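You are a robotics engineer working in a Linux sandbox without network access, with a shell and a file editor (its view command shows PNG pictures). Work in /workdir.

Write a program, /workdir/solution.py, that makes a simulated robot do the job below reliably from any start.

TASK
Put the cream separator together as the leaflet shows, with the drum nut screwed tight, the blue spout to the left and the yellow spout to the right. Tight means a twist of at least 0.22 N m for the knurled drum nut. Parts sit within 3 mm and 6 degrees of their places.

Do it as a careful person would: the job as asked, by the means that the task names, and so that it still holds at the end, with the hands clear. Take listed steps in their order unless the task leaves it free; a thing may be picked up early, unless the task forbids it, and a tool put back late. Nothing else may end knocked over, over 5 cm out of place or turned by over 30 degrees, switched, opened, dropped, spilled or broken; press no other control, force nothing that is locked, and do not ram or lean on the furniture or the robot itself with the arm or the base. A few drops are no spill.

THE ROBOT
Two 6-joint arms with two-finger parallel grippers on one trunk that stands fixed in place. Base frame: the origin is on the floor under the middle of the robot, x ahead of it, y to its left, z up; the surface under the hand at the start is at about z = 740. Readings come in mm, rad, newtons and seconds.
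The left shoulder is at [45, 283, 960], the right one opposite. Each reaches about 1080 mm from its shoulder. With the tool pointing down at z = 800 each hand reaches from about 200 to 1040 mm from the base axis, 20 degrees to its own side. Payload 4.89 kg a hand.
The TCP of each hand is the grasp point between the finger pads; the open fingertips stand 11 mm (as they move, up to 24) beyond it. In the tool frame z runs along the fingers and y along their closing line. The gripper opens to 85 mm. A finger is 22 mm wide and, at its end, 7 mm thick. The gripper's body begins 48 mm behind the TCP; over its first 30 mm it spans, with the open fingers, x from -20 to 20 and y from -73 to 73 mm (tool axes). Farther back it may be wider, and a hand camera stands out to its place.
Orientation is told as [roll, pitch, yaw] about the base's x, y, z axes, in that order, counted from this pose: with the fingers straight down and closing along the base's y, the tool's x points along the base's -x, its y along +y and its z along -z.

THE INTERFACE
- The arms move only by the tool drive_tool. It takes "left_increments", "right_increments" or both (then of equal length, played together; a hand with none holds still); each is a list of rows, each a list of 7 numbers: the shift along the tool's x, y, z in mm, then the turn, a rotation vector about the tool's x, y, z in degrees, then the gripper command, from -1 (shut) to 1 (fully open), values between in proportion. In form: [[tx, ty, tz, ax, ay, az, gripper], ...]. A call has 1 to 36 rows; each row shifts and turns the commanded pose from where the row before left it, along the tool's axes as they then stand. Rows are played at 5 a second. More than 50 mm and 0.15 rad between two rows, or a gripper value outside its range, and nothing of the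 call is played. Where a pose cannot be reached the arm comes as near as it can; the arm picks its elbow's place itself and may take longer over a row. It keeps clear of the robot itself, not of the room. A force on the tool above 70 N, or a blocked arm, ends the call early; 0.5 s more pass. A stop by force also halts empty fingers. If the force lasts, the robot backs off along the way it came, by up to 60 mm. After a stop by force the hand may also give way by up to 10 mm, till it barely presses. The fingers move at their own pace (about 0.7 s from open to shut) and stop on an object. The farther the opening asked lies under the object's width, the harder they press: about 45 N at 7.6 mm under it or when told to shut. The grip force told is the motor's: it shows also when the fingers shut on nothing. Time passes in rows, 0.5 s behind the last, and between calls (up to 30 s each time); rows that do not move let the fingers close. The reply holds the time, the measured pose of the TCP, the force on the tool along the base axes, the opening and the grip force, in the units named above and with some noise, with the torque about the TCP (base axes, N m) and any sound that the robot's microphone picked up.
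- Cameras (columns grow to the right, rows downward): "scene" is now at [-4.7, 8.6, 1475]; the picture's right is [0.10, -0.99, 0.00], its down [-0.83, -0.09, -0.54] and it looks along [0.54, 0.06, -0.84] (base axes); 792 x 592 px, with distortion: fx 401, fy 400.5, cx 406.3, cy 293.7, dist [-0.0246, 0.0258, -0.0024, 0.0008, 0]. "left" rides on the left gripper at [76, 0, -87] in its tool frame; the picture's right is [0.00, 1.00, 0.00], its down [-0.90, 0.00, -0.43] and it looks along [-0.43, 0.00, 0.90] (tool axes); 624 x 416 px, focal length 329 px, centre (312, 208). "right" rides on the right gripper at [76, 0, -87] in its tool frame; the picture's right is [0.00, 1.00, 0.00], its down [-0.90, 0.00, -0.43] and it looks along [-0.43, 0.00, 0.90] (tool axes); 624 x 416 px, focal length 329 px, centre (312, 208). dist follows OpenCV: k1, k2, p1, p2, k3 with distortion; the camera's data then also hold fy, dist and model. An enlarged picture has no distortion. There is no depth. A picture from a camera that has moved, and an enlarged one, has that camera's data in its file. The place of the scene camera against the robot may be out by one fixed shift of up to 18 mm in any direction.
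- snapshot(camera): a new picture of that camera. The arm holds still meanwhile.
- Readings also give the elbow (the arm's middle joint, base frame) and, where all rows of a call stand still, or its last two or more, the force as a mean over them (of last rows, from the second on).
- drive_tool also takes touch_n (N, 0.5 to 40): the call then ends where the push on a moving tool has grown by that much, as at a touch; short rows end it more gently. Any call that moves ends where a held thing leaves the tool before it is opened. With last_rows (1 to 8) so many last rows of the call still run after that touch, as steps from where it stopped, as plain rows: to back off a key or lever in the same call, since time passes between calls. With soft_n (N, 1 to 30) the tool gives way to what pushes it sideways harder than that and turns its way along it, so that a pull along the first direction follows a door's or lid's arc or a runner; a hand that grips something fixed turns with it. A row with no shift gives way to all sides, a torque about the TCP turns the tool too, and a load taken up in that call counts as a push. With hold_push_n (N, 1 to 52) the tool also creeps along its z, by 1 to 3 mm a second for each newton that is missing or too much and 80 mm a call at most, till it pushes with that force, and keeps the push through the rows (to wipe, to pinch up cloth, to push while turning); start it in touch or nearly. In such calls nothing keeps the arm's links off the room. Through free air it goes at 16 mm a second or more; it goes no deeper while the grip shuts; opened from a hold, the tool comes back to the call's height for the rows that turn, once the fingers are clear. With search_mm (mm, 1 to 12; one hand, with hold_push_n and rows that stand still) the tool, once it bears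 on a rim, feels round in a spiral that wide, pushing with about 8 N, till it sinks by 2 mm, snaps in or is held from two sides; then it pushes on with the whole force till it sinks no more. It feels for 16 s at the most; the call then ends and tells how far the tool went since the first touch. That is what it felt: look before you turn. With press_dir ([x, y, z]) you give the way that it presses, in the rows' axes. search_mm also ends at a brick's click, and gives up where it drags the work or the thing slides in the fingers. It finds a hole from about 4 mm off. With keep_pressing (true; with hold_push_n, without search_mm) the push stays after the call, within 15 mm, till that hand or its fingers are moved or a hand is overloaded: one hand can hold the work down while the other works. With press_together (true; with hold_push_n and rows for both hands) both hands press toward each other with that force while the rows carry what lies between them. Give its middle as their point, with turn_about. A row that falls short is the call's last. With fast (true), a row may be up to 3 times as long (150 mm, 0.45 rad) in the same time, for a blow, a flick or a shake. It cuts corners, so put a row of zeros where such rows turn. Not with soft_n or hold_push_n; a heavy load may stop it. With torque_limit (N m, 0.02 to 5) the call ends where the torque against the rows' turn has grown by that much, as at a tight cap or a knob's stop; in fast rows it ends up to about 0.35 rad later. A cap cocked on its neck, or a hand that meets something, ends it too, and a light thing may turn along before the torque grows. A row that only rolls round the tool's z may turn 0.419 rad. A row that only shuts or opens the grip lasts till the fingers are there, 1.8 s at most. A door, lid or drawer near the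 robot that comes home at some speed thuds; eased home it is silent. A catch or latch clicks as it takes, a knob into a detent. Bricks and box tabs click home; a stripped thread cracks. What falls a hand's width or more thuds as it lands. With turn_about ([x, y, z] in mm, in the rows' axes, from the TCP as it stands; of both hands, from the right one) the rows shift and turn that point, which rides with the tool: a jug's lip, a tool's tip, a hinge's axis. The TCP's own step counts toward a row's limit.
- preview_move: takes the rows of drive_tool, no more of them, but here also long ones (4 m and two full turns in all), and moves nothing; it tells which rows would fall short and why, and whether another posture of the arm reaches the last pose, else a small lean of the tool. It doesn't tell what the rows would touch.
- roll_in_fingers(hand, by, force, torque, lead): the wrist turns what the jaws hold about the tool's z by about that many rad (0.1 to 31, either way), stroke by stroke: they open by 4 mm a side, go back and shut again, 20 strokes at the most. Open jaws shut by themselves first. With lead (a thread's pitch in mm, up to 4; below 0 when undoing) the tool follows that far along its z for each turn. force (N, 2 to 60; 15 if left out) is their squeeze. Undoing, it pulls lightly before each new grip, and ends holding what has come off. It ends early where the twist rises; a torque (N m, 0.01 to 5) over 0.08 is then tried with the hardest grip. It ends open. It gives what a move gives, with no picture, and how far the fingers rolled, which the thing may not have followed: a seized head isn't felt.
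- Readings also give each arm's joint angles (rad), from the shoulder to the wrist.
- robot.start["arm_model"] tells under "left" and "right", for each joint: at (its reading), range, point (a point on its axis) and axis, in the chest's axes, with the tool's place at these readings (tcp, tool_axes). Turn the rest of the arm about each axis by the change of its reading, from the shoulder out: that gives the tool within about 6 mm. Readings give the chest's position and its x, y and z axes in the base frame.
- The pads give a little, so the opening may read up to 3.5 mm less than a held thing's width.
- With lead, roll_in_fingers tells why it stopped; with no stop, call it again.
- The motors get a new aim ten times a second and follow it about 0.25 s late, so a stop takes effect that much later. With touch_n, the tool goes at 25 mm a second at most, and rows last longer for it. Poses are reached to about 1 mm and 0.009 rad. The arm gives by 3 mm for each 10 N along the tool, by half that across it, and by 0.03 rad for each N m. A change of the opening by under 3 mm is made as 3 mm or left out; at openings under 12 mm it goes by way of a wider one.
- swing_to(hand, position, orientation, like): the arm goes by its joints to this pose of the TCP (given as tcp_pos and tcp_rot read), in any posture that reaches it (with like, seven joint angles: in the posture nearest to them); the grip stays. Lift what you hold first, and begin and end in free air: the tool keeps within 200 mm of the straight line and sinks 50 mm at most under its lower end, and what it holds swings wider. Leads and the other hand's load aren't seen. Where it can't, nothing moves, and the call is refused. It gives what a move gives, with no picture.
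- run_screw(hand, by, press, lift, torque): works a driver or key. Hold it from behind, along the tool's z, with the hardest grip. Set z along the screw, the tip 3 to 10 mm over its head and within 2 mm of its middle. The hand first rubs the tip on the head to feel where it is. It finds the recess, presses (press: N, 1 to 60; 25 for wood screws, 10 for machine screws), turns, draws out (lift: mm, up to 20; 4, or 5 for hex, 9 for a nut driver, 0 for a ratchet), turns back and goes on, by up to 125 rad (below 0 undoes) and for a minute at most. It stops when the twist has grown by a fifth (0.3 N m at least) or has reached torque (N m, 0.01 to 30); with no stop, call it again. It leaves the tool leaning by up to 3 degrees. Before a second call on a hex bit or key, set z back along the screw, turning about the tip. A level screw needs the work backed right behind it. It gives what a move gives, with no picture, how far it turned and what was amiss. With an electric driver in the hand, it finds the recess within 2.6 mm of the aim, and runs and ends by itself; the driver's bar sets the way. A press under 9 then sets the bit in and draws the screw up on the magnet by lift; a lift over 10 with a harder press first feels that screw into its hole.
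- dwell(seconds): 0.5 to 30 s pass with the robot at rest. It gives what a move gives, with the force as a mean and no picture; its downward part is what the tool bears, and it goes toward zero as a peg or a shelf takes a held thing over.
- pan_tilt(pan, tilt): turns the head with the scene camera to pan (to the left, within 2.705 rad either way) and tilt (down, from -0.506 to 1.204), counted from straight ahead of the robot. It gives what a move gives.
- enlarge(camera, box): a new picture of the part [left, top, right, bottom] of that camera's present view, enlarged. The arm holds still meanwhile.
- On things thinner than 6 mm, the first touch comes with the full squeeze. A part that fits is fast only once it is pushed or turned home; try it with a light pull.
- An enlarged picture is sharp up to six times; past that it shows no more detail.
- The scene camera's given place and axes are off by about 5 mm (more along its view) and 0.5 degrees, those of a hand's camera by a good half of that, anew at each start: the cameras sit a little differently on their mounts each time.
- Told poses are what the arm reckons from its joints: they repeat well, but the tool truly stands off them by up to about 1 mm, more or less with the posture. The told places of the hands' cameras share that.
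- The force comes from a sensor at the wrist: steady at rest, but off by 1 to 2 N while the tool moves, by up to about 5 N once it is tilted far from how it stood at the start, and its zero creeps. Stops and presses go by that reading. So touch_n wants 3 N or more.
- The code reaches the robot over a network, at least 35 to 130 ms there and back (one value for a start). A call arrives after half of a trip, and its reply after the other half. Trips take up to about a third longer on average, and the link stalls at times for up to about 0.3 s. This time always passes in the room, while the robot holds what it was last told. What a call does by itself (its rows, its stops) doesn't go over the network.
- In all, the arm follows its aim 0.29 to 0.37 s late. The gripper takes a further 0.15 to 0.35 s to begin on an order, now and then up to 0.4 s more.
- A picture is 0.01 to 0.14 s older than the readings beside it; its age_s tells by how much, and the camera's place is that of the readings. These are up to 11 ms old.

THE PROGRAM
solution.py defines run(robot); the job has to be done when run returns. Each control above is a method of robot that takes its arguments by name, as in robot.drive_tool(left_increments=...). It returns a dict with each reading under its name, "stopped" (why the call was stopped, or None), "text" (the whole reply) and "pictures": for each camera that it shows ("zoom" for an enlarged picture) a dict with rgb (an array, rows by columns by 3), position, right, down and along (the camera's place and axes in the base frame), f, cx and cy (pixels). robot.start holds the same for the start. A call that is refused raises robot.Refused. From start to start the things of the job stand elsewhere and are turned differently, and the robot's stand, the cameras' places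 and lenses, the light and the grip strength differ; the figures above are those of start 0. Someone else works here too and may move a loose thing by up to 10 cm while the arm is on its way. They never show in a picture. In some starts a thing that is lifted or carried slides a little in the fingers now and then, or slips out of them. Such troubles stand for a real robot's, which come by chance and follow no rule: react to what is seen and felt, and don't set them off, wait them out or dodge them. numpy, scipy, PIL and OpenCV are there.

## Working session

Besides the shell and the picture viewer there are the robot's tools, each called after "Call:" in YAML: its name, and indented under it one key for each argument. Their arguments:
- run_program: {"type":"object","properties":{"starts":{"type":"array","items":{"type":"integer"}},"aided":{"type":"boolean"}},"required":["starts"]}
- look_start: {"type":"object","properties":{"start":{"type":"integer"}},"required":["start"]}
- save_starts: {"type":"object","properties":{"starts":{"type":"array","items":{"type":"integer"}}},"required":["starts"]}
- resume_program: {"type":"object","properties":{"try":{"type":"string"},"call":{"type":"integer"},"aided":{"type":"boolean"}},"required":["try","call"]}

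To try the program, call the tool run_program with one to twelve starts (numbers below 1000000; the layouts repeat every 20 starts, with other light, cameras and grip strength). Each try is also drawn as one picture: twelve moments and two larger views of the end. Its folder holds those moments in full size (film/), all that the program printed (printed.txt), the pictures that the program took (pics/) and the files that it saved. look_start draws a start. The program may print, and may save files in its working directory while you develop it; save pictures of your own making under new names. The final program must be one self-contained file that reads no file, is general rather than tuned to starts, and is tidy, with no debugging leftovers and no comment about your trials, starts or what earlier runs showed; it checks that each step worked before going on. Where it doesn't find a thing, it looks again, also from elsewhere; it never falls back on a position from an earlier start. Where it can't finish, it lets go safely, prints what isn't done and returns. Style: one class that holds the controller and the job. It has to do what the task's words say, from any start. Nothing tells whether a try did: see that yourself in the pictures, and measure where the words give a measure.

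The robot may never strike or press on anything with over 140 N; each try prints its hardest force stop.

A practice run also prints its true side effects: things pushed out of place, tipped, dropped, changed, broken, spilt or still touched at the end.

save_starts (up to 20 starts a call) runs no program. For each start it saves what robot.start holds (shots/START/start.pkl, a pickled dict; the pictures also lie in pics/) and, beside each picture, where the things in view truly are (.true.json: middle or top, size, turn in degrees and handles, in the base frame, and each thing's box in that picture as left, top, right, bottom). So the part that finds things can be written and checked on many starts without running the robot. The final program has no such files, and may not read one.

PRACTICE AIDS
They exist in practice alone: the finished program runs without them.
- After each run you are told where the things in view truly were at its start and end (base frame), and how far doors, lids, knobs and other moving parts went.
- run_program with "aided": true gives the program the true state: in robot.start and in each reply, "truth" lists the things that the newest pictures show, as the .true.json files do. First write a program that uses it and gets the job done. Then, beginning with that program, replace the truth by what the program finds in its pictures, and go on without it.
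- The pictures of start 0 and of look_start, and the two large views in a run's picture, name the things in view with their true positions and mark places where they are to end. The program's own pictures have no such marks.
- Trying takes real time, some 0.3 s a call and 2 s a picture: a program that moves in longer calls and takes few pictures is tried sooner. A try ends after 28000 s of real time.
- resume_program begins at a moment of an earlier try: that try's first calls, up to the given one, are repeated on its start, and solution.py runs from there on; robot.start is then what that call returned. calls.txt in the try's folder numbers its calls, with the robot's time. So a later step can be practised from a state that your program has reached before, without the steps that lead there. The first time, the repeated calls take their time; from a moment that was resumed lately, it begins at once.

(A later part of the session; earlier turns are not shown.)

```bash
cd /workdir && cat src/c_vision.py src/d_scene.py
```

```text
    # ------------------------------------------------------------------ geometry

    @staticmethod
    def turn(axis, angle):
        return Rotation.from_euler(axis, angle, degrees=True).as_matrix()

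    @staticmethod
    def wrap(angle, period=360):
        return (angle + period / 2) % period - period / 2

    @staticmethod
    def heading(rot):
        return np.degrees(np.arctan2(rot[1, 0], rot[0, 0]))

    @staticmethod
    def lean(rot):
        return np.degrees(np.arccos(np.clip(rot[2, 2], -1, 1)))

    @staticmethod
    def circle(radius, height, angles):
        """Points round a part's axis; the arguments broadcast against each other."""
        radius, height, angles = np.broadcast_arrays(radius, height, np.radians(angles))
        return np.stack([radius * np.cos(angles), radius * np.sin(angles), height], -1)

    @staticmethod
    def tip(width):
        """How far the fingertips stand beyond the TCP at an opening."""
        return np.sqrt(57.5 ** 2 - (width / 2 - 5.5) ** 2) - 33

    def tool(self, yaw=0.0, tilt=0.0):
        """Orientation of a tool that points down; tilt leans the fingers away from the camera."""
        return self.turn('z', yaw) @ self.turn('y', -tilt) @ TOOL_DOWN

    def finger_boxes(self, width):
        """One finger as boxes (x, y and z ranges in the tool frame); the other mirrors it."""
        gap, tip = width / 2, self.tip(width)
        return [((-11, 11), (gap, gap + 7.5), (tip - 12, tip)),
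                ((-11, 11), (gap, gap + 14), (tip - 38, tip - 12)),
                ((-14, 14), (gap + 3, gap + 32), (tip - 56, tip - 38)),
                ((-19, 19), (min(gap + 3, 14), 62 + gap / 4), (-85, tip - 56))]

    # ------------------------------------------------------------------ pictures

    def make_view(self, hand, picture, tcp, width):
        """A picture with its camera's corrected place; what the fingers hide is blanked."""
        left, _, right = np.linalg.svd(np.array([picture[k] for k in ('right', 'down', 'along')]).T)
        tool = left @ right @ CAMERA_AXES.T
        view = Record(hand=hand, image=picture['rgb'].astype(np.float32), f=picture['f'],
                      centre=np.array([picture['cx'], picture['cy']]), tool=(tcp, tool))
        self.mount(view, self.offsets[hand])
        hidden = np.zeros(view.image.shape[:2], np.uint8)
        for box in self.finger_boxes(width):
            corners = np.stack(np.meshgrid(*box), -1).reshape(-1, 3)
            for side in (1, -1):
                outline = self.project(view, tcp + (corners * [1, side, 1]) @ tool.T)
                cv2.fillConvexPoly(hidden, cv2.convexHull(outline.astype(np.int32)), 1)
        margin = 1 + 2 * int(view.f / 160)
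        view.image[cv2.dilate(hidden, np.ones((margin, margin), np.uint8)) > 0] = np.nan
        return view

    @staticmethod
    def mount(view, offset):
        """Corrects a view for how its camera sits on the hand (shift in mm, turn in mrad)."""
        tcp, tool = view.tool
        view.origin = tcp + tool @ (CAMERA_PLACE + offset[:3])
        view.axes = tool @ CAMERA_AXES @ Rotation.from_rotvec(offset[3:] * 1e-3).as_matrix()

    @staticmethod
    def project(view, points):
        local = (points - view.origin) @ view.axes
        return local[..., :2] / np.maximum(local[..., 2:], 5) * view.f + view.centre

    def sample(self, view, points, image=None):
        """Colours at a 2-D array of points; NaN where the view doesn't show them."""
        pixels = (self.project(view, points) - 0.5).astype(np.float32)
        return cv2.remap(view.image if image is None else image, pixels, None, cv2.INTER_LINEAR,
                         borderValue=(np.nan,) * 3)

    def exposed(self, name, points, eye):
        """Which points of a part its own body doesn't hide from an eye; all in the part's frame."""
        if name not in self.sections:
            section = np.zeros((520, 400), np.uint8)
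            cv2.fillPoly(section, [np.int32(np.array(PARTS[name].body) * 4)], 1)
            self.sections[name] = cv2.erode(section, np.ones((3, 3), np.uint8)) > 0
        rays = eye - points
        rays /= np.linalg.norm(rays, axis=-1, keepdims=True)
        path = points[..., None, :] + rays[..., None, :] * np.arange(1.5, 130)[:, None]
        radius = np.clip(np.hypot(path[..., 0], path[..., 1]) * 4, 0, 399).astype(int)
        height = np.clip(path[..., 2] * 4, -1, 519).astype(int)
        return ~self.sections[name][height, radius].any(-1)

    # ------------------------------------------------------------------ finding parts

    def candidates(self, name, view, pos, rot, reach, step, count=1):
        """The places in the plane of a part's foot where its rings match a picture best."""
        scale = view.f / np.linalg.norm(pos - view.origin)
        image = cv2.GaussianBlur(view.image, (0, 0), max(0.4 * step * scale, 0.5))
        half = int(reach / step)
        match = seen = 0
        for height in {z for _, z in PARTS[name].rings}:
            radii = [r / step for r, z in PARTS[name].rings if z == height]
            rim = int(max(radii)) + 2
            line = np.arange(-half - rim, half + rim + 1) * step
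            plane = np.stack(np.broadcast_arrays(line[None], line[:, None], height), -1)
            patch = self.sample(view, pos + plane @ rot.T, image)
            gy, gx = np.gradient(patch, axis=(0, 1))
            xx, yy, xy = (gx * gx).sum(-1), (gy * gy).sum(-1), (gx * gy).sum(-1)
            power = xx + yy + 40
            y, x = np.mgrid[-rim:rim + 1, -rim:rim + 1]
            ring = sum(np.clip(1 - abs(np.hypot(x, y) - r), 0, 1) / (2 * np.pi * r) for r in radii)
            twice = 2 * np.arctan2(y, x)
            along, across, valid = (
                cv2.filter2D(np.nan_to_num(field).astype(np.float32), -1,
                             (ring * kernel).astype(np.float32))[rim:-rim, rim:-rim]
                for field, kernel in (((xx - yy) / power, np.cos(twice)),
                                      (2 * xy / power, np.sin(twice)), (np.isfinite(power), 1)))
            match, seen = match + along + across, seen + valid
        match = match / np.maximum(seen, 0.6 * len(PARTS[name].rings)) / PARTS[name].plain
        rows, columns = np.nonzero(match == maximum_filter(match, int(15 / step)))
        best = np.argsort(-match[rows, columns])[:count]
        return [(match[i, j], pos + rot @ [(j - half) * step, (i - half) * step, 0])
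                for i, j in zip(rows[best], columns[best])]

    def edges(self, name, view, pos, rot, window):
        """The edges in a picture that lie within a window (mm) of a part's rings."""
        rings = np.array(PARTS[name].rings)
        angles = np.arange(0, 360, 3.0)
        points = self.circle(rings[:, :1], rings[:, 1:], angles)
        pixels = self.project(view, pos + points @ rot.T)
        tangent = np.roll(pixels, -1, 1) - np.roll(pixels, 1, 1)
        normal = tangent[..., ::-1] * [1, -1] / (np.linalg.norm(tangent, axis=-1)[..., None] + 1e-9)
        scale = view.f / np.maximum((pos + points @ rot.T - view.origin) @ view.axes[:, 2], 5)
        pitch = np.maximum(window * scale, 1.2) / 10
        steps = np.arange(-16, 17)
        probes = pixels[:, :, None] + normal[:, :, None] * (pitch[..., None] * steps)[..., None]
        colours = cv2.remap(view.image, (probes - 0.5).astype(np.float32).reshape(-1, 33, 2), None,
                            cv2.INTER_LINEAR, borderValue=(np.nan,) * 3).reshape(-1, 120, 33, 3)
        slope = gaussian_filter(colours, (0, 0.7, 1.5, 0), order=(0, 0, 1, 0), truncate=3,
                                mode=('nearest', 'wrap', 'nearest', 'nearest'))[:, :, 5:-5]
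        slope = np.linalg.norm(slope, axis=-1) / pitch[..., None]
        shown = np.isfinite(slope).all(-1) & self.exposed(name, points, (view.origin - pos) @ rot)
        slope = np.nan_to_num(slope)
        peaks = (slope[..., 1:-1] > slope[..., :-2]) & (slope[..., 1:-1] >= slope[..., 2:])
        merit = peaks * np.sqrt(slope[..., 1:-1]) * np.exp(-(steps[6:-6] / 12) ** 2)
        best = merit.argmax(-1)[..., None]
        before, peak, after = (np.take_along_axis(slope, best + k, -1)[..., 0] for k in range(3))
        shift = best[..., 0] - 10 + (after - before) / (2 * (2 * peak - before - after) + 1e-9)
        found = shown & peaks.any(-1) & (peak > 1.5)
        return Record(view=view, points=points[found], normal=normal[found], scale=scale[found],
                      pixels=(pixels + normal * (pitch * shift)[..., None])[found],
                      weight=np.sqrt(peak / (peak + 8))[found], shown=shown.sum(), total=shown.size)

    def misfit(self, edges, pos, rot):
        """How far (mm) each edge lies from its ring."""
        gaps = self.project(edges.view, pos + edges.points @ rot.T) - edges.pixels
        return (gaps * edges.normal).sum(-1) / edges.scale

    def fit(self, name, view, pos, rot, play, frame=None):
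        """Fits a part's rings to a picture.

        play: how far the pose may be off, as shifts along and turns about the axes of frame, a
        pose. The result's match is near 1 where the visible rings have edges right on them.
        """
        play = np.array(play, float)
        pivot, axes = frame or (pos, LEVEL)

        def moved(change):
            change = change * play
            spin = Rotation.from_rotvec(np.radians(axes @ change[3:])).as_matrix()
            return pivot + spin @ (pos - pivot) + axes @ change[:3], spin @ rot

        def residuals(change):
            gaps = self.misfit(found, *moved(change)) * found.weight / (window / 6)
            return np.concatenate([np.sign(gaps) * np.sqrt(np.log1p(gaps ** 2)), 3 * change])

        fits = []
        for change in [np.zeros(6)] + [s * axis for axis in np.eye(6)[play > 1.2] for s in (1, -1)]:
            for window in (2.0, 1.2, 0.8):
                found = self.edges(name, view, *moved(change), window)
                change = least_squares(residuals, change, x_scale=1 / np.maximum(play, 0.1),
                                       max_nfev=15).x
            seen = Record(name=name)
            seen.pos, seen.rot = moved(change)
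            found = self.edges(name, view, seen.pos, seen.rot, 1.2)
            hits = abs(self.misfit(found, seen.pos, seen.rot)) < 0.2 + 0.4 / found.scale
            seen.match = (found.weight @ hits / max(found.shown, found.total / 4) / PARTS[name].plain
                          - 0.01 * change @ change)
            fits.append(seen)
            if seen.match > 0.85:
                break
        return max(fits, key=lambda seen: seen.match)

    def tint_match(self, colours, hand, colour):
        """0 to 1: how much pixels look like a named colour."""
        ratio = np.log((colours + 5) / (self.cloth[hand] + 5))
        look = np.stack([ratio.mean(-1), ratio[..., 0] - ratio[..., 1],
                         ratio[..., 2] - ratio[..., 1]], -1)
        usual, spread = COLOURS[colour]
        return 1 / (1 + ((((look - usual) / spread) ** 2).sum(-1) / 6) ** 2)

    def likeness(self, name, view, pos, rot=LEVEL):
        """0 to 1: how well the colours in a picture go with a part at this pose."""
        shares = []
        for radius, height, colour in PARTS[name].tints:
            points = self.circle(radius, height, np.arange(0, 360, 10.0))
            colours = self.sample(view, (pos + points @ rot.T)[None])[0]
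            shown = np.isfinite(colours[:, 0]) & self.exposed(name, points, (view.origin - pos) @ rot)
            if shown.sum() > 4:
                shares.append(np.median(self.tint_match(colours[shown], view.hand, colour)))
        return np.mean(shares) if shares else 0.0

    def aligned(self, thing, view):
        """A part's rotation with its x along the tube, lugs or notches that a picture shows."""
        angles = np.arange(0, 360, 0.5)
        contrast = []
        for radius, height, half in PARTS[thing.name].bar:
            across = np.degrees(half * np.linspace(-1.9, 1.9, 20) / radius)
            points = self.circle(radius, height, angles[:, None] + across)
            colours = self.sample(view, thing.pos + points @ thing.rot.T)
            one = colours[:, 5:8].mean(1) - colours[:, 2:5].mean(1)
            other = colours[:, 12:15].mean(1) - colours[:, 15:18].mean(1)
            bar = np.sqrt(np.maximum((one * other).sum(-1), 0))
            if 'spout' in thing.name:
                bar *= self.tint_match(colours[:, 6:14].mean(1), view.hand, thing.name.split()[0])
            eye = (view.origin - thing.pos) @ thing.rot
            contrast.append(np.nan_to_num(bar) * self.exposed(thing.name, points[:, 10] + UP, eye))
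        contrast = gaussian_filter1d(np.mean(contrast, 0), 1.5, mode='wrap')
        ends = [0] if 'spout' in thing.name else [0, 360]
        joint = sum(np.sqrt(np.roll(maximum_filter(contrast, 7, mode='wrap'), end)) for end in ends)
        near = gaussian_filter1d(joint, 3, mode='wrap').argmax() + np.arange(-12, 13)
        peaks = [contrast[(near + end) % 720] for end in ends]
        if min(peak.max() for peak in peaks) < 6:
            return None
        peaks = [np.maximum(peak - 0.5 * peak.max(), 0) for peak in peaks]
        return thing.rot @ self.turn('z', np.mean([peak @ near / peak.sum() / 2 for peak in peaks]))

    def label_side(self, motor, views):
        """The motor's rotation with its y pointing away from the green label."""
        greens = []
        for middle in (-90, 90):
            points = self.circle(np.array([[75.5], [73], [70.5]]), np.array([[28], [38], [48]]),
                                 middle + np.arange(-20, 21, 2.0))
            shares = []
            for view in views:
                eye = (view.origin - motor.pos) @ motor.rot
                colours = self.sample(view, motor.pos + points @ motor.rot.T)
                shown = np.isfinite(colours[..., 0]) & self.exposed('motor', points, eye)
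                shares += list(self.tint_match(colours[shown], view.hand, 'green'))
            greens.append(np.mean(shares) if len(shares) > 20 else 0.15)
        return motor.rot if greens[0] > greens[1] else motor.rot @ self.turn('z', 180)

    @staticmethod
    def size(name):
        """A part's radius and height."""
        return np.max(PARTS[name].body, 0)

    def conflicts(self, name, pos, view, others):
        """Whether a part seen at pos would stand in another one or be hidden by it."""
        radius, height = self.size(name)
        top = pos + height * UP
        for other in others:
            other_radius, other_height = self.size(other.name)
            if np.linalg.norm((other.pos - pos)[:2]) < 0.7 * (radius + other_radius):
                return True
            rise = max(other.pos[2] + other_height - top[2], 0) / (view.origin[2] - top[2])
            sight = top + (view.origin - top) * np.linspace(0, rise, 20)[:, None]
            if np.linalg.norm((sight - other.pos)[:, :2], axis=1).min() < other_radius:
                return True
        return False

    def identify(self, views, names, known):
        """Finds the named parts on the table in survey pictures, away from the known things."""
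        found = []
        for name in (name for name in PARTS if name in names):
            options = []
            for view in views:
                below = np.array([view.origin[0] + 30, view.origin[1], TABLE + PARTS[name].rests[0]])
                for score, pos in self.candidates(name, view, below, LEVEL, 310, 1.5, 16):
                    options.append((score * self.likeness(name, view, pos), pos, view))
            ranked = []
            for score, pos, view in options:
                second = [s for s, p, v in options if v is not view and np.linalg.norm(p - pos) < 7]
                ranked.append((score + 0.25 * min(max(second, default=0), score), pos, view))
            for score, pos, view in sorted(ranked, key=lambda option: -option[0]):
                if score < 0.62 or sum(t.name == name for t in found) == names.count(name):
                    break
                if not self.conflicts(name, pos, view, known + found):
                    thing = Record(name=name, pos=pos, rot=LEVEL, match=score)
                    if 'spout' in name:
                        turned = [self.aligned(thing, v) for v in [view] + views]
                        thing.rot = next((rot for rot in turned if rot is not None), LEVEL)
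                    found.append(thing)
        return found

    def trace_leaflet(self, views, things):
        """The leaflet, which leans back from its foot, as upright cylinders."""
        xs, ys = np.arange(560, 1000, 5.0), np.arange(-650, 750, 5.0)
        plane = np.stack(np.broadcast_arrays(xs[:, None], ys[None], TABLE), -1)
        white, seen = np.ones(plane.shape[:2], bool), np.zeros(plane.shape[:2], bool)
        for view in views:
            colours = self.sample(view, plane)
            shown = np.isfinite(colours[..., 0])
            paper = np.uint8(self.tint_match(np.nan_to_num(colours), view.hand, 'paper') > 0.5)
            paper = cv2.morphologyEx(paper, cv2.MORPH_OPEN, np.ones((2, 2)))
            white &= ~shown | (cv2.morphologyEx(paper, cv2.MORPH_CLOSE, np.ones((9, 9))) > 0)
            seen |= shown
        for thing in things:
            reach = self.size(thing.name)[0] + 15
            seen &= np.linalg.norm(plane[..., :2] - thing.pos[:2], axis=-1) > reach
        patches, count = label(cv2.morphologyEx(np.uint8(white & seen), cv2.MORPH_OPEN,
                                                np.ones((5, 15))))
        if count == 0:
            return []
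        sheet = patches == 1 + np.bincount(patches.ravel())[1:].argmax()
        columns = np.nonzero(sheet.any(0))[0]
        front = np.percentile(xs[sheet[:, columns].argmax(0)], 20)
        return [(front + back + 12, y, 16, TABLE, TABLE + min(3.5 * (back + 25), 270))
                for y in ys[columns][::4] for back in (0, 20, 40, 60, 85)]

    def calibrate(self, views, pos):
        """Finds how a hand's camera sits, and the motor's place, from several views of the motor."""
        places = [self.candidates('motor', view, pos, LEVEL, 25, 0.8)[0][1] for view in views]
        state = np.r_[np.zeros(6), pos[:2]]

        def residuals(state):
            for view in views:
                self.mount(view, state[:6])
            gaps = [self.misfit(e, np.r_[state[6:], TABLE], LEVEL) * e.weight for e in found]
            return np.concatenate(gaps + [state[:6] * 0.1])

        for softness in (1.0, 0.3, 0.2):
            places = [self.fit('motor', view, place, LEVEL, (3, 3, 3, 0, 0, 0)).pos
                      for view, place in zip(views, places)]
            found = [self.edges('motor', v, place, LEVEL, 1.0) for v, place in zip(views, places)]
            state = least_squares(residuals, state, loss='soft_l1', f_scale=softness).x
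            places = [np.r_[state[6:], TABLE]] * len(views)
        return state[:6], places[0], np.median(abs(residuals(state)))

    def table_colour(self, views):
        xs, ys = np.arange(290, 660, 5.0), np.arange(-450, 620, 5.0)
        plane = np.stack(np.broadcast_arrays(xs[:, None], ys[None], TABLE), -1)
        return np.nanmedian([self.sample(view, plane) for view in views], (0, 1, 2))
```

```bash
cd /workdir && cat src/e_job.py; cat dev/build.sh dev/trace.py
```

```text
    # ------------------------------------------------------------------ looking

    def look(self, hand, target=None, radius=0.0):
        """A hand's view, enlarged round a point if one is given."""
        pos, rot = self.pose(hand)
        if target is None:
            picture = self.call('snapshot', camera=hand)['pictures'][hand]
        else:
            local = ((target - pos) @ rot - CAMERA_PLACE) @ CAMERA_AXES
            scale = self.robot.start['pictures'][hand]['f'] / local[2]
            half = int(np.clip(radius * scale / 2, 18, PICTURE[1] / 4)) * np.array([3, 2])
            middle = np.clip(np.round(PICTURE / 2 + local[:2] * scale), half, PICTURE - half)
            box = np.r_[middle - half, middle + half].astype(int).tolist()
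            picture = self.call('enlarge', camera=hand, box=box)['pictures']['zoom']
        return self.make_view(hand, picture, pos, self.state[hand + '_width'])

    def look_at(self, hand, thing, margin):
        radius, height = self.size(thing.name)
        if 'spout' in thing.name:
            radius = PARTS[thing.name].bar[-1][0]
        return self.look(hand, thing.pos + thing.rot[:, 2] * height / 2,
                         max(radius, 0.4 * height) * 1.1 + margin)

    def vantage(self, target, distance, yaw=0.0, tilt=0.0, aside=0.0):
        """The pose of a tool whose camera looks at a point."""
        rot = self.tool(yaw, tilt)
        return target - rot @ (CAMERA_PLACE + CAMERA_AXES @ [aside, 0, distance]), rot

    def top(self):
        """The height of the separator as far as it is built."""
        return max((t.pos[2] + self.size(t.name)[1] for t in self.stack), default=TABLE)

    def survey(self, shift):
        """Views of the whole table, taken by both hands from above."""
        height = max(1070, self.top() + 60)
        self.opening = {hand: 85.0 for hand in SIDE}
        self.move({hand: [(np.r_[pos[:2], height], rot)] for hand, (pos, rot) in self.aim.items()})
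        views = []
        for x, y in ((430, 210), (690, 210), (690, -50), (430, -50)):
            self.move({hand: [(np.array([x - abs(shift) / 2, y + shift + 270 * side, height]),
                               self.tool(0, -20))] for hand, side in SIDE.items()})
            views += [self.look(hand) for hand in SIDE]
        return views

    def find_motor(self):
        """Finds the motor and calibrates both hands on it. Gives the survey's views."""
        for shift in (0, 70, -70):
            views = self.survey(shift)
            self.cloth = {hand: self.table_colour([v for v in views if v.hand == hand])
                          for hand in SIDE}
            self.stack = self.identify(views, ['motor'], [])
            if not self.stack:
                continue
            motor, places, misfits, close = self.stack[0], [], [], []
            rim = motor.pos + self.size('motor')[1] * UP
            for hand in SIDE:
                self.use(hand)
                for stand in ((200, -80, 5, 0), (260, 0, -25, -60), (200, 80, 5, 0),
                              (200, 0, 15, 45), (140, 0, 0, 0)):
                    self.travel(hand, *self.vantage(rim, *stand))
                    close.append(self.look(hand, rim, 85))
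                self.offsets[hand], place, misfit = self.calibrate(close[-5:], motor.pos)
                self.axis[hand] = self.fit('motor', close[-1], place, LEVEL, NEAR).pos[:2]
                places.append(place)
                misfits.append(misfit)
            motor.pos, motor.off = np.mean(places, 0), np.zeros(2)
            turned = [rot for rot in (self.aligned(motor, v) for v in close) if rot is not None]
            if turned and max(misfits) < 0.3 and np.linalg.norm(places[0] - places[1]) < 4:
                for view in views:
                    self.mount(view, self.offsets[view.hand])
                motor.rot = min(turned, key=lambda rot: sum(self.between(rot, other, 180)
                                                            for other in turned))
                motor.rot = self.label_side(motor, views + close)
                return views
            self.offsets = {hand: np.zeros(6) for hand in SIDE}
        raise RuntimeError('the motor was not found')

    def measure_motor(self, facing):
        """Looks anew where the empty motor stands; facing is about where it should face."""
        hand, motor = self.hand, self.stack[0]
        for distance, reach in ((340, 125), (140, 12)):
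            rim = motor.pos + self.size('motor')[1] * UP
            self.travel(hand, *self.vantage(rim, distance), 85)
            view = self.look(hand, rim, 75 + reach)
            motor.pos = self.candidates('motor', view, motor.pos, LEVEL, reach, distance / 300)[0][1]
        seen = self.fit('motor', view, motor.pos, LEVEL, NEAR)
        rot = self.aligned(seen, view)
        if rot is None or seen.match < 0.4:
            raise RuntimeError('the motor is lost')
        moved = seen.pos[:2] - self.axis[hand]
        self.axis = {side: axis + moved for side, axis in self.axis.items()}
        motor.pos = np.r_[self.axis[hand], TABLE]
        motor.rot = self.turn('z', facing + self.wrap(self.heading(rot) - facing, 180))

    def take_stock(self, views=None):
        """Finds all parts that are still to be fitted, looking again for any that it misses."""
        missing = ORDER[len(self.stack) - 1:]
        self.loose = []
        for shift in (0, 70, -70):
            views = views or self.survey(shift)
            for thing in self.identify(views, missing, self.stack + self.loose):
                self.loose.append(thing)
                missing.remove(thing.name)
            self.leaflet = self.trace_leaflet(views, self.stack + self.loose) or self.leaflet
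            if not missing:
                break
            views = None
        self.board = self.board or [(*thing.pos[:2], 55, TABLE, TABLE + 16) for thing in self.loose
                                    if thing.name in ('seal', 'stopper')]

    def locate(self, hand, thing):
        """The pose of a part on the table from a close picture, or None if it isn't there."""
        view = self.look_at(hand, thing, 15)
        fits = []
        for rest in PARTS[thing.name].rests:
            pos = np.r_[thing.pos[:2], TABLE + rest]
            pos = self.candidates(thing.name, view, pos, LEVEL, 16, 0.5)[0][1]
            fits.append(self.fit(thing.name, view, pos, thing.rot, (2, 2, 0.5, 0, 0, 0)))
        seen = max(fits, key=lambda fit: fit.match)
        if seen.match < 0.45:
            return None
        if PARTS[thing.name].bar:
            rot = self.aligned(seen, view)
            if rot is not None and (thing.name == 'base' or self.between(rot, thing.rot) < 8):
                seen.rot = rot
        return seen

    def between(self, rot, other, period=360):
        return abs(self.wrap(self.heading(rot) - self.heading(other), period))

    def forget(self, thing):
        self.loose = [other for other in self.loose if other is not thing]

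    def search(self, hand, thing):
        """Looks for a part that is not where it was: first nearby, then all over the table."""
        self.forget(thing)
        height = max(1040, self.top() + 60)
        self.travel(hand, np.array([max(thing.pos[0], 380), thing.pos[1], height]),
                    self.tool(0, -15), 85)
        found = self.identify([self.look(hand)], [thing.name], self.stack + self.loose)
        if found and np.linalg.norm(found[0].pos - thing.pos) < 150:
            self.loose += found
        else:
            self.take_stock()

    # ------------------------------------------------------------------ planning

    def seats(self, name):
        """The poses in which a part may end up in the separator."""
        motor, grip = self.stack[0], GRIPS[name]
        support = next(thing for thing in self.stack if thing.name == grip.on)
        pos = np.r_[self.axis[self.hand] + 0.6 * support.off, TABLE + grip.seat]
        if name == 'disc':
            pos[2] += DISC_PITCH * sum(thing.name == name for thing in self.stack)
        facing = self.heading(motor.rot)
        headings = {'base': [facing, facing + 180], 'blue spout': [facing / 2 + 135],
                    'yellow spout': [facing / 2 - 45]}.get(name, range(0, 360, 15))
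        return [Record(name=name, pos=pos, rot=self.turn('z', heading)) for heading in headings]

    @staticmethod
    def holding_at(held, thing):
        """The tool's pose that brings a held part to a pose."""
        rot = thing.rot @ held.rot.T
        return thing.pos - rot @ held.pos, rot

    def grasp(self, thing, way):
        """The tool's pose on a part; the lowest corner of the pads is at the grip's height."""
        grip, rot = GRIPS[thing.name], self.tool(way.yaw, way.tilt)
        corner = -11 * np.sign(way.tilt) * rot[:, 0]
        pos = (thing.pos + grip.height * thing.rot[:, 2] + way.side * grip.wall * rot[:, 1]
               - self.tip(grip.width) * rot[:, 2])
        return pos + (corner if grip.wall else corner * UP), rot

    def approach(self, thing, way):
        """The poses from the close look down to the grasp."""
        pos, rot = self.grasp(thing, way)
        over = pos + (self.size(thing.name)[1] - GRIPS[thing.name].height + 9) * UP
        hover = over + way.out + 12 * UP - 65 * rot[:, 2]
        return [(hover, rot), (over + way.out, rot), (over, rot), (pos, rot)]

    @staticmethod
    def escape(grasp, way, rise):
        pos, rot = grasp
        return [(pos + 8 * UP, rot), (pos + 8 * UP + way.out, rot), (pos + rise * UP + way.out, rot)]

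    def inside(self, thing):
        """Whether a part is in or on the separator."""
        return np.linalg.norm((thing.pos - self.stack[0].pos)[:2]) < 50

    def ways(self, thing):
        """All ways to take a part, the plainest first."""
        grip = GRIPS[thing.name]
        away = np.r_[(thing.pos - self.stack[0].pos)[:2], 0]
        away /= max(np.linalg.norm(away), 1)
        ways = [Record(yaw=yaw, tilt=tilt, side=side, out=away * out, gaps={},
                       cost=abs(yaw) / 60 + abs(tilt) / 6 + out / 15)
                for yaw, tilt, side, out in product(range(-135, 136, 15), grip.tilts,
                                                    (1, -1) if grip.wall else (0,), (0, 25, 55))]
        if 'spout' in thing.name:
            ways = [way for way in ways
                    if abs(self.wrap(way.yaw + 90 * way.side - self.heading(thing.rot))) > 28]
        if thing.name == 'seal' and self.inside(thing):
            # A seal that has caught on the base's step can be pinched only on its high side.
            for way in ways:
                way.cost += 200 * way.side * thing.rot[:, 2] @ self.tool(way.yaw)[:, 1]
        return sorted(ways, key=lambda way: way.cost)

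    def releases(self, hand, held, yaw):
        """The tool's poses that seat a held part with room for the hand, the handiest first."""
        poses = [self.holding_at(held, seat) for seat in self.seats(held.name)]
        obstacles = self.obstacles(stack=False)
        for pose in sorted(poses, key=lambda pose: abs(self.yaw(pose[1]) - yaw / 2)):
            if abs(self.yaw(pose[1])) < 140 and self.clearance(hand, [pose], 50, obstacles) > 10:
                yield pose

    def room(self, hand, thing, way):
        """The least gap to other things while a part is taken in this way."""
        poses = self.approach(thing, way)
        obstacles = self.obstacles(but=thing, stack=not self.inside(thing))
        wrist = poses[-1][0] - 242 * poses[-1][1][:, 2]
        if np.hypot(wrist[0] - 60, wrist[1] - 420 * SIDE[hand]) < 270:
            return -1
        held = self.in_tool(thing, poses[-1])
        down = self.path(poses[0], poses, 25)
        up = self.path(poses[-1], self.escape(poses[-1], way, 150), 25)
        return min(self.clearance(hand, down, GRIPS[thing.name].opening, obstacles),
                   self.clearance(hand, up, GRIPS[thing.name].width, obstacles, held) + 5)

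    def plan(self, thing):
        """Chooses a hand and a way to take a part so that it can be seated, and frees that hand."""
        divide = 40 - 90 * SIDE.get(self.hand, 0)
        hands = sorted(SIDE, key=lambda hand: SIDE[hand] * (divide - thing.pos[1]))
        ways = self.ways(thing)
        for margin, hand, way in product((14, 7, 1), hands, ways):
            if hand not in way.gaps:
                way.gaps[hand] = self.room(hand, thing, way)
            if way.gaps[hand] < margin:
                continue
            way.gaps[hand] = -1
            poses = self.approach(thing, way)
            release = next(self.releases(hand, self.in_tool(thing, poses[-1]), way.yaw), None)
            if release is None:
                continue
            self.use(hand)
            high = [(pos + 130 * UP, rot) for pos, rot in (poses[-1], release)]
            if self.reachable(hand, self.route(hand, self.aim[hand], poses[0]) + poses[1:] + high
                              + [release]):
                return hand, way
        raise RuntimeError(f'there is no room to take the {thing.name}')

    # ------------------------------------------------------------------ handling

    def holds(self, hand, name):
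        width = GRIPS[name].width
        return abs(self.state[hand + '_width'] - width) < min(3.5, width / 2)

    def take(self, name):
        """Picks a part up from the table."""
        for _ in range(6):
            things = [thing for thing in self.loose if thing.name == name]
            if not things:
                raise RuntimeError(f'the {name} was not found')
            thing = max(things, key=lambda thing: np.linalg.norm(thing.pos - self.stack[0].pos))
            way = self.reach_for(thing)
            seen = self.locate(self.hand, thing)
            if seen is None:
                self.search(self.hand, thing)
                continue
            changed = np.linalg.norm(seen.pos - thing.pos) > 7
            thing.pos, thing.rot = seen.pos, seen.rot
            if not changed and self.clasp(self.hand, thing, way):
                self.forget(thing)
                self.taken = thing, way
                self.move({self.hand: self.escape(self.aim[self.hand], way, 25)}, 15)
                return
        raise RuntimeError(f'the {name} could not be gripped')

    def reach_for(self, thing):
        """Brings a hand over a part. Gives the way in which it will take it."""
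        hand, way = self.plan(thing)
        self.travel(hand, *self.approach(thing, way)[0], GRIPS[thing.name].opening)
        return way

    def clasp(self, hand, thing, way):
        """Goes down on a part and grips it; comes back up if it isn't between the fingers."""
        poses = self.approach(thing, way)
        pos, rot = poses[-1]
        self.move({hand: poses[1:3]}, 30)
        touched = self.feel(hand, pos, rot, gentle=6)
        if self.pose(hand)[0][2] < pos[2] + 2.5:
            if touched:
                self.move({hand: [(self.aim[hand][0] + 0.7 * UP, rot)]})
< truncated lines 294-439 >
...elf.travel(hand, pos + 50 * UP, self.tool(first), 73)
            self.feel(hand, pos, self.tool(first), gentle=8)
            view = self.look(hand)
            there = self.fit('motor', view, motor.pos, LEVEL, (1.5, 1.5, 1, 0, 0, 0)).match > 0.3
            if there and self.pose(hand)[0][2] < pos[2] + 3:
                pos = np.r_[pos[:2], self.aim[hand][0][2]]
                yaws = np.r_[np.linspace(first, first + sweep, int(abs(sweep) / 5) + 2),
                             first + sweep - 5 * sense * np.arange(4)]
                self.drive({hand: [(pos, self.tool(yaw)) for yaw in yaws]})
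                facing += angle
            self.move({hand: [(pos + 50 * UP, self.aim[hand][1])]}, 20)
            self.measure_motor(facing)
        raise RuntimeError('the motor could not be turned to the front')

    def fetch(self, name, astray):
        """Takes a part from the table, or from the separator if it sits astray there."""
        if astray is None:
            return self.take(name)
        way = self.reach_for(astray)
        if not self.clasp(self.hand, astray, way):
            raise RuntimeError(f'the {name} could not be gripped again')
        if name == 'nut':
            self.call('roll_in_fingers', hand=self.hand, by=-25.0, force=15, lead=-2.0)
            self.aim[self.hand] = self.pose(self.hand)
            if not self.holds(self.hand, name):
                raise RuntimeError('the nut does not come off')

    def install(self, name):
        """Fits a part and checks it; what went wrong is put right and tried again."""
        astray = None
        for _ in range(5):
            try:
                self.fetch(name, astray)
                self.lower(self.hand)
                if name == 'nut':
                    self.tighten(self.hand)
                self.let_go(self.hand, name)
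            except RuntimeError as error:
                print(f'Trouble with the {name}: {error}')
                self.empty_hand()
            seen = self.verify(name)
            if seen.seated:
                seen.pos[2] = self.seats(name)[0].pos[2]
                self.stack.append(seen)
                return
            astray = seen if seen.match > 0.45 else None
            if astray is None:
                if name == 'base':
                    self.measure_motor(self.heading(self.stack[0].rot))
                    self.face_motor()
                self.take_stock()
        raise RuntimeError(f'the {name} could not be fitted')

    def assemble(self):
        try:
            self.take_stock(self.find_motor())
            self.face_motor()
            while len(self.stack) <= len(ORDER):
                self.install(ORDER[len(self.stack) - 1])
            print('The separator is assembled.')
        except (RuntimeError, self.robot.Refused) as error:
            print(f'Stopped: {error}. Not fitted: {", ".join(ORDER[max(len(self.stack) - 1, 0):])}.')
        try:
            self.empty_hand()
            for hand in SIDE:
                self.park(hand)
        except (RuntimeError, self.robot.Refused) as error:
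            print(f'The hands could not be drawn back: {error}.')


def run(robot):
    SeparatorJob(robot).assemble()
#!/bin/bash
# build.sh final | dev [state.pkl]
cd /workdir
cat src/a_head.py src/b_motion.py <(echo) src/c_vision.py src/d_scene.py src/e_job.py > solution.py
if [ "$1" = dev ]; then
  cat dev/trace.py >> solution.py
  if [ -n "$2" ]; then echo "RESUME='$(base64 -w0 $2)'" >> solution.py; else echo "RESUME=None" >> solution.py; fi
fi
python3 -m py_compile solution.py && wc -l solution.py


# ---- development tracing (not part of the final program)
import pickle as _pk, time as _tm, traceback as _tb
from PIL import Image as _Im
np.set_printoptions(suppress=True, precision=1, linewidth=200)
_NM={'separator motor':'motor','drum base':'base','rubber seal':'seal','cone disc':'disc','parting disc':'parting disc','drum hood':'hood','skim milk spout':'blue spout','cream spout':'yellow spout','float chamber':'chamber','float':'float','milk bowl':'bowl','milk stopper':'stopper','knurled drum nut':'nut'}
def _f(x):
    if isinstance(x,Record) and hasattr(x,'pos'):
        s=f"<{x.name} {np.round(x.pos,1)} h{SeparatorJob.heading(x.rot):.1f} l{SeparatorJob.lean(x.rot):.1f}"
        return s+(f" m{x.match:.2f}>" if hasattr(x,'match') else '>')
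    if isinstance(x,Record) and hasattr(x,'yaw'): return f"<way yaw{x.yaw} t{x.tilt} s{x.side} out{np.linalg.norm(x.out):.0f}>"
    if isinstance(x,Record): return '<view>'
    if isinstance(x,(list,tuple)): return '['+', '.join(map(_f,x))+']' if not(len(x) and isinstance(x[0],Record) and hasattr(x[0],'image')) else '<views>'
    if isinstance(x,np.ndarray) and x.shape==(3,3): return f'R(yaw{SeparatorJob.yaw(x):.0f})'
    if isinstance(x,np.ndarray): return str(np.round(x,1))
    if isinstance(x,float): return f'{x:.2f}'
    return str(x)[:70]
class Traced(SeparatorJob):
    n=0; pics=0; ctx=[]; truth=None; last_pic=None
    def say(self,*a):
        line=' '.join([f"[{self.state['clock']:.0f}s c{self.n}]",*map(str,a)])
        open('log.txt','a').write(line+'\n')
        if any(k in line for k in('heard','RAISED','NOTSEATED','search','put_back')) or 'STOP' in line and 'torque asked' not in line: print(line[:170])
    def call(self,control,**k):
        r=super().call(control,**k); self.n+=1
        if r.get('truth') is not None: self.truth=r['truth']
        if control!='preview_move':
            heard=[l for l in r['text'].split('\n') if l.startswith('heard')]
            if heard: self.say('   ',heard)
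            if r.get('stopped') and 'as was asked' not in r['stopped']: self.say('   STOP',r['stopped'][:150])
        if control=='roll_in_fingers': self.say('   roll',r.get('fingers rolled'),r.get('strokes'),self.pose(k['hand'])[0])
        return r
    def make_view(self,hand,picture,tcp,width):
        self.pics+=1; tag=f"v{self.pics:03d}_{self.ctx[-1] if self.ctx else ''}".replace(' ','-'); self.last_pic=tag
        p={k:v for k,v in picture.items() if k!='rgb'}
        p.update(hand=hand,tcp=(tcp,self.pose(hand)[1]),width=width,truth=self.truth,offsets=self.offsets[hand],cloth=self.cloth,load=self.load and vars(self.load),stack=[vars(t) for t in self.stack],loose=[vars(t) for t in self.loose])
        _pk.dump(p,open(tag+'.pkl','wb')); _Im.fromarray(picture['rgb']).save(tag+'.png')
        return super().make_view(hand,picture,tcp,width)
    def true(self,thing):
        c=[t for t in self.truth or [] if _NM.get(t['name'])==thing.name]
        if not c: return ''
        mid=thing.pos+thing.rot@[29*('spout' in thing.name),0,self.size(thing.name)[1]/2]
        t=min(c,key=lambda t:np.linalg.norm(np.array(t['centre'])-mid))
        return f"| true-est {np.round(np.array(t['centre'])-mid,1)} yaw{t['yaw']} tilt{t['tilt']}"
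    def save_state(self):
        d={k:v for k,v in vars(self).items() if k not in('robot','state','sections','truth') and not callable(v)}
        def plain(v):
            if isinstance(v,Record): return {'__rec':{k:plain(x) for k,x in vars(v).items()}}
            if isinstance(v,list): return [plain(x) for x in v]
            return v
        _pk.dump({k:plain(v) for k,v in d.items()},open(f'state_c{self.n:04d}.pkl','wb'))
def _wrap(name):
    def method(self,*a,**k):
        what=next((x.name if isinstance(x,Record) else x for x in a if isinstance(x,Record) and hasattr(x,'name') or isinstance(x,str) and x in PARTS),self.load.name if self.load else '')
        if name=='install': self.say('=====',what); self.save_state()
        self.ctx.append(name+'_'+what); t=_tm.process_time(); before=self.load
        try: r=getattr(SeparatorJob,name)(self,*a,**k)
        except Exception as e:
            self.say(name,'RAISED',repr(e)[:200]); raise
        finally: self.ctx.pop()
        extra=''
        if name in('locate','inspect'): extra=(self.true(r) if isinstance(r,Record) else '')+' '+self.last_pic+(' NOTSEATED' if name=='inspect' and not r.seated else '')
        if name=='gauge':
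            before=a[1]; extra=f'm{r.match:.2f} d_in_tool {np.round(r.pos-before.pos,1)} {np.round(np.degrees(Rotation.from_matrix(r.rot@before.rot.T).as_rotvec()),1)} '+self.true(self.carried(r,self.pose(a[0])))+' '+self.last_pic
            self.say('  gauge',extra); return r
        if name in('locate','plan','search'): a=a[:1] if name=='locate' else ()
        if name=='feel': h=a[0]; a=(); extra=f"goal-err {self.pose(h)[0]-k.pop('_g',0)} F{self.state[h+'_wrist_force']} w{self.state[h+'_width']}"; r=r and 'touch'
        if name=='take_stock': extra=' '.join(f'{t.name[:4]}({t.pos[0]:.0f},{t.pos[1]:.0f}){t.match:.2f}' for t in self.loose)+f' leaflet {np.array(self.leaflet)[[0,-5],:2].tolist() if self.leaflet else None}'; a=()
        if name in('find_motor','face_motor','measure_motor'): extra=_f(self.stack[0])+self.true(self.stack[0])+str(self.axis)
        if name not in('install','take','survey'): self.say(' ',name,_f(list(a)) if a else '','->',_f(r),extra,f'cpu{_tm.process_time()-t:.1f}' if _tm.process_time()-t>2 else '')
        return r
    setattr(Traced,name,method)
for _n in 'install take plan locate search gauge inspect feel grip find_motor take_stock face_motor survey calibrate put_back measure_motor'.split():
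    if hasattr(SeparatorJob,_n): _wrap(_n)
_feel=Traced.feel
def _feel2(self,hand,pos,rot,*a,**k):
    self.ctx.append('feel')
    try: r=SeparatorJob.feel(self,hand,pos,rot,*a,**k)
    finally: self.ctx.pop()
    self.say('  feel','touch' if r else 'free',f"at {self.pose(hand)[0]} vs goal {self.pose(hand)[0]-pos} F{self.state[hand+'_wrist_force']} w{self.state[hand+'_width']}")
    return r
Traced.feel=_feel2
def run(robot):
    job=Traced(robot)
    try:
        if RESUME:
            def rec(v):
                if isinstance(v,dict) and '__rec' in v: return Record(**{k:rec(x) for k,x in v['__rec'].items()})
                if isinstance(v,list): return [rec(x) for x in v]
                return v
            import base64
            vars(job).update({k:rec(v) for k,v in _pk.loads(base64.b64decode(RESUME)).items()})
            robot.start.setdefault('pictures',{})
            for h in SIDE: robot.start['pictures'].setdefault(h,{'f':328.6})
            job.take_stock=lambda views=None: Traced.take_stock(job) if views is None else None
            job.find_motor=lambda: 1
            job.face_motor=lambda: None
        job.assemble()
    except Exception: _tb.print_exc(file=__import__('sys').stdout)
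    job.say('end')
```

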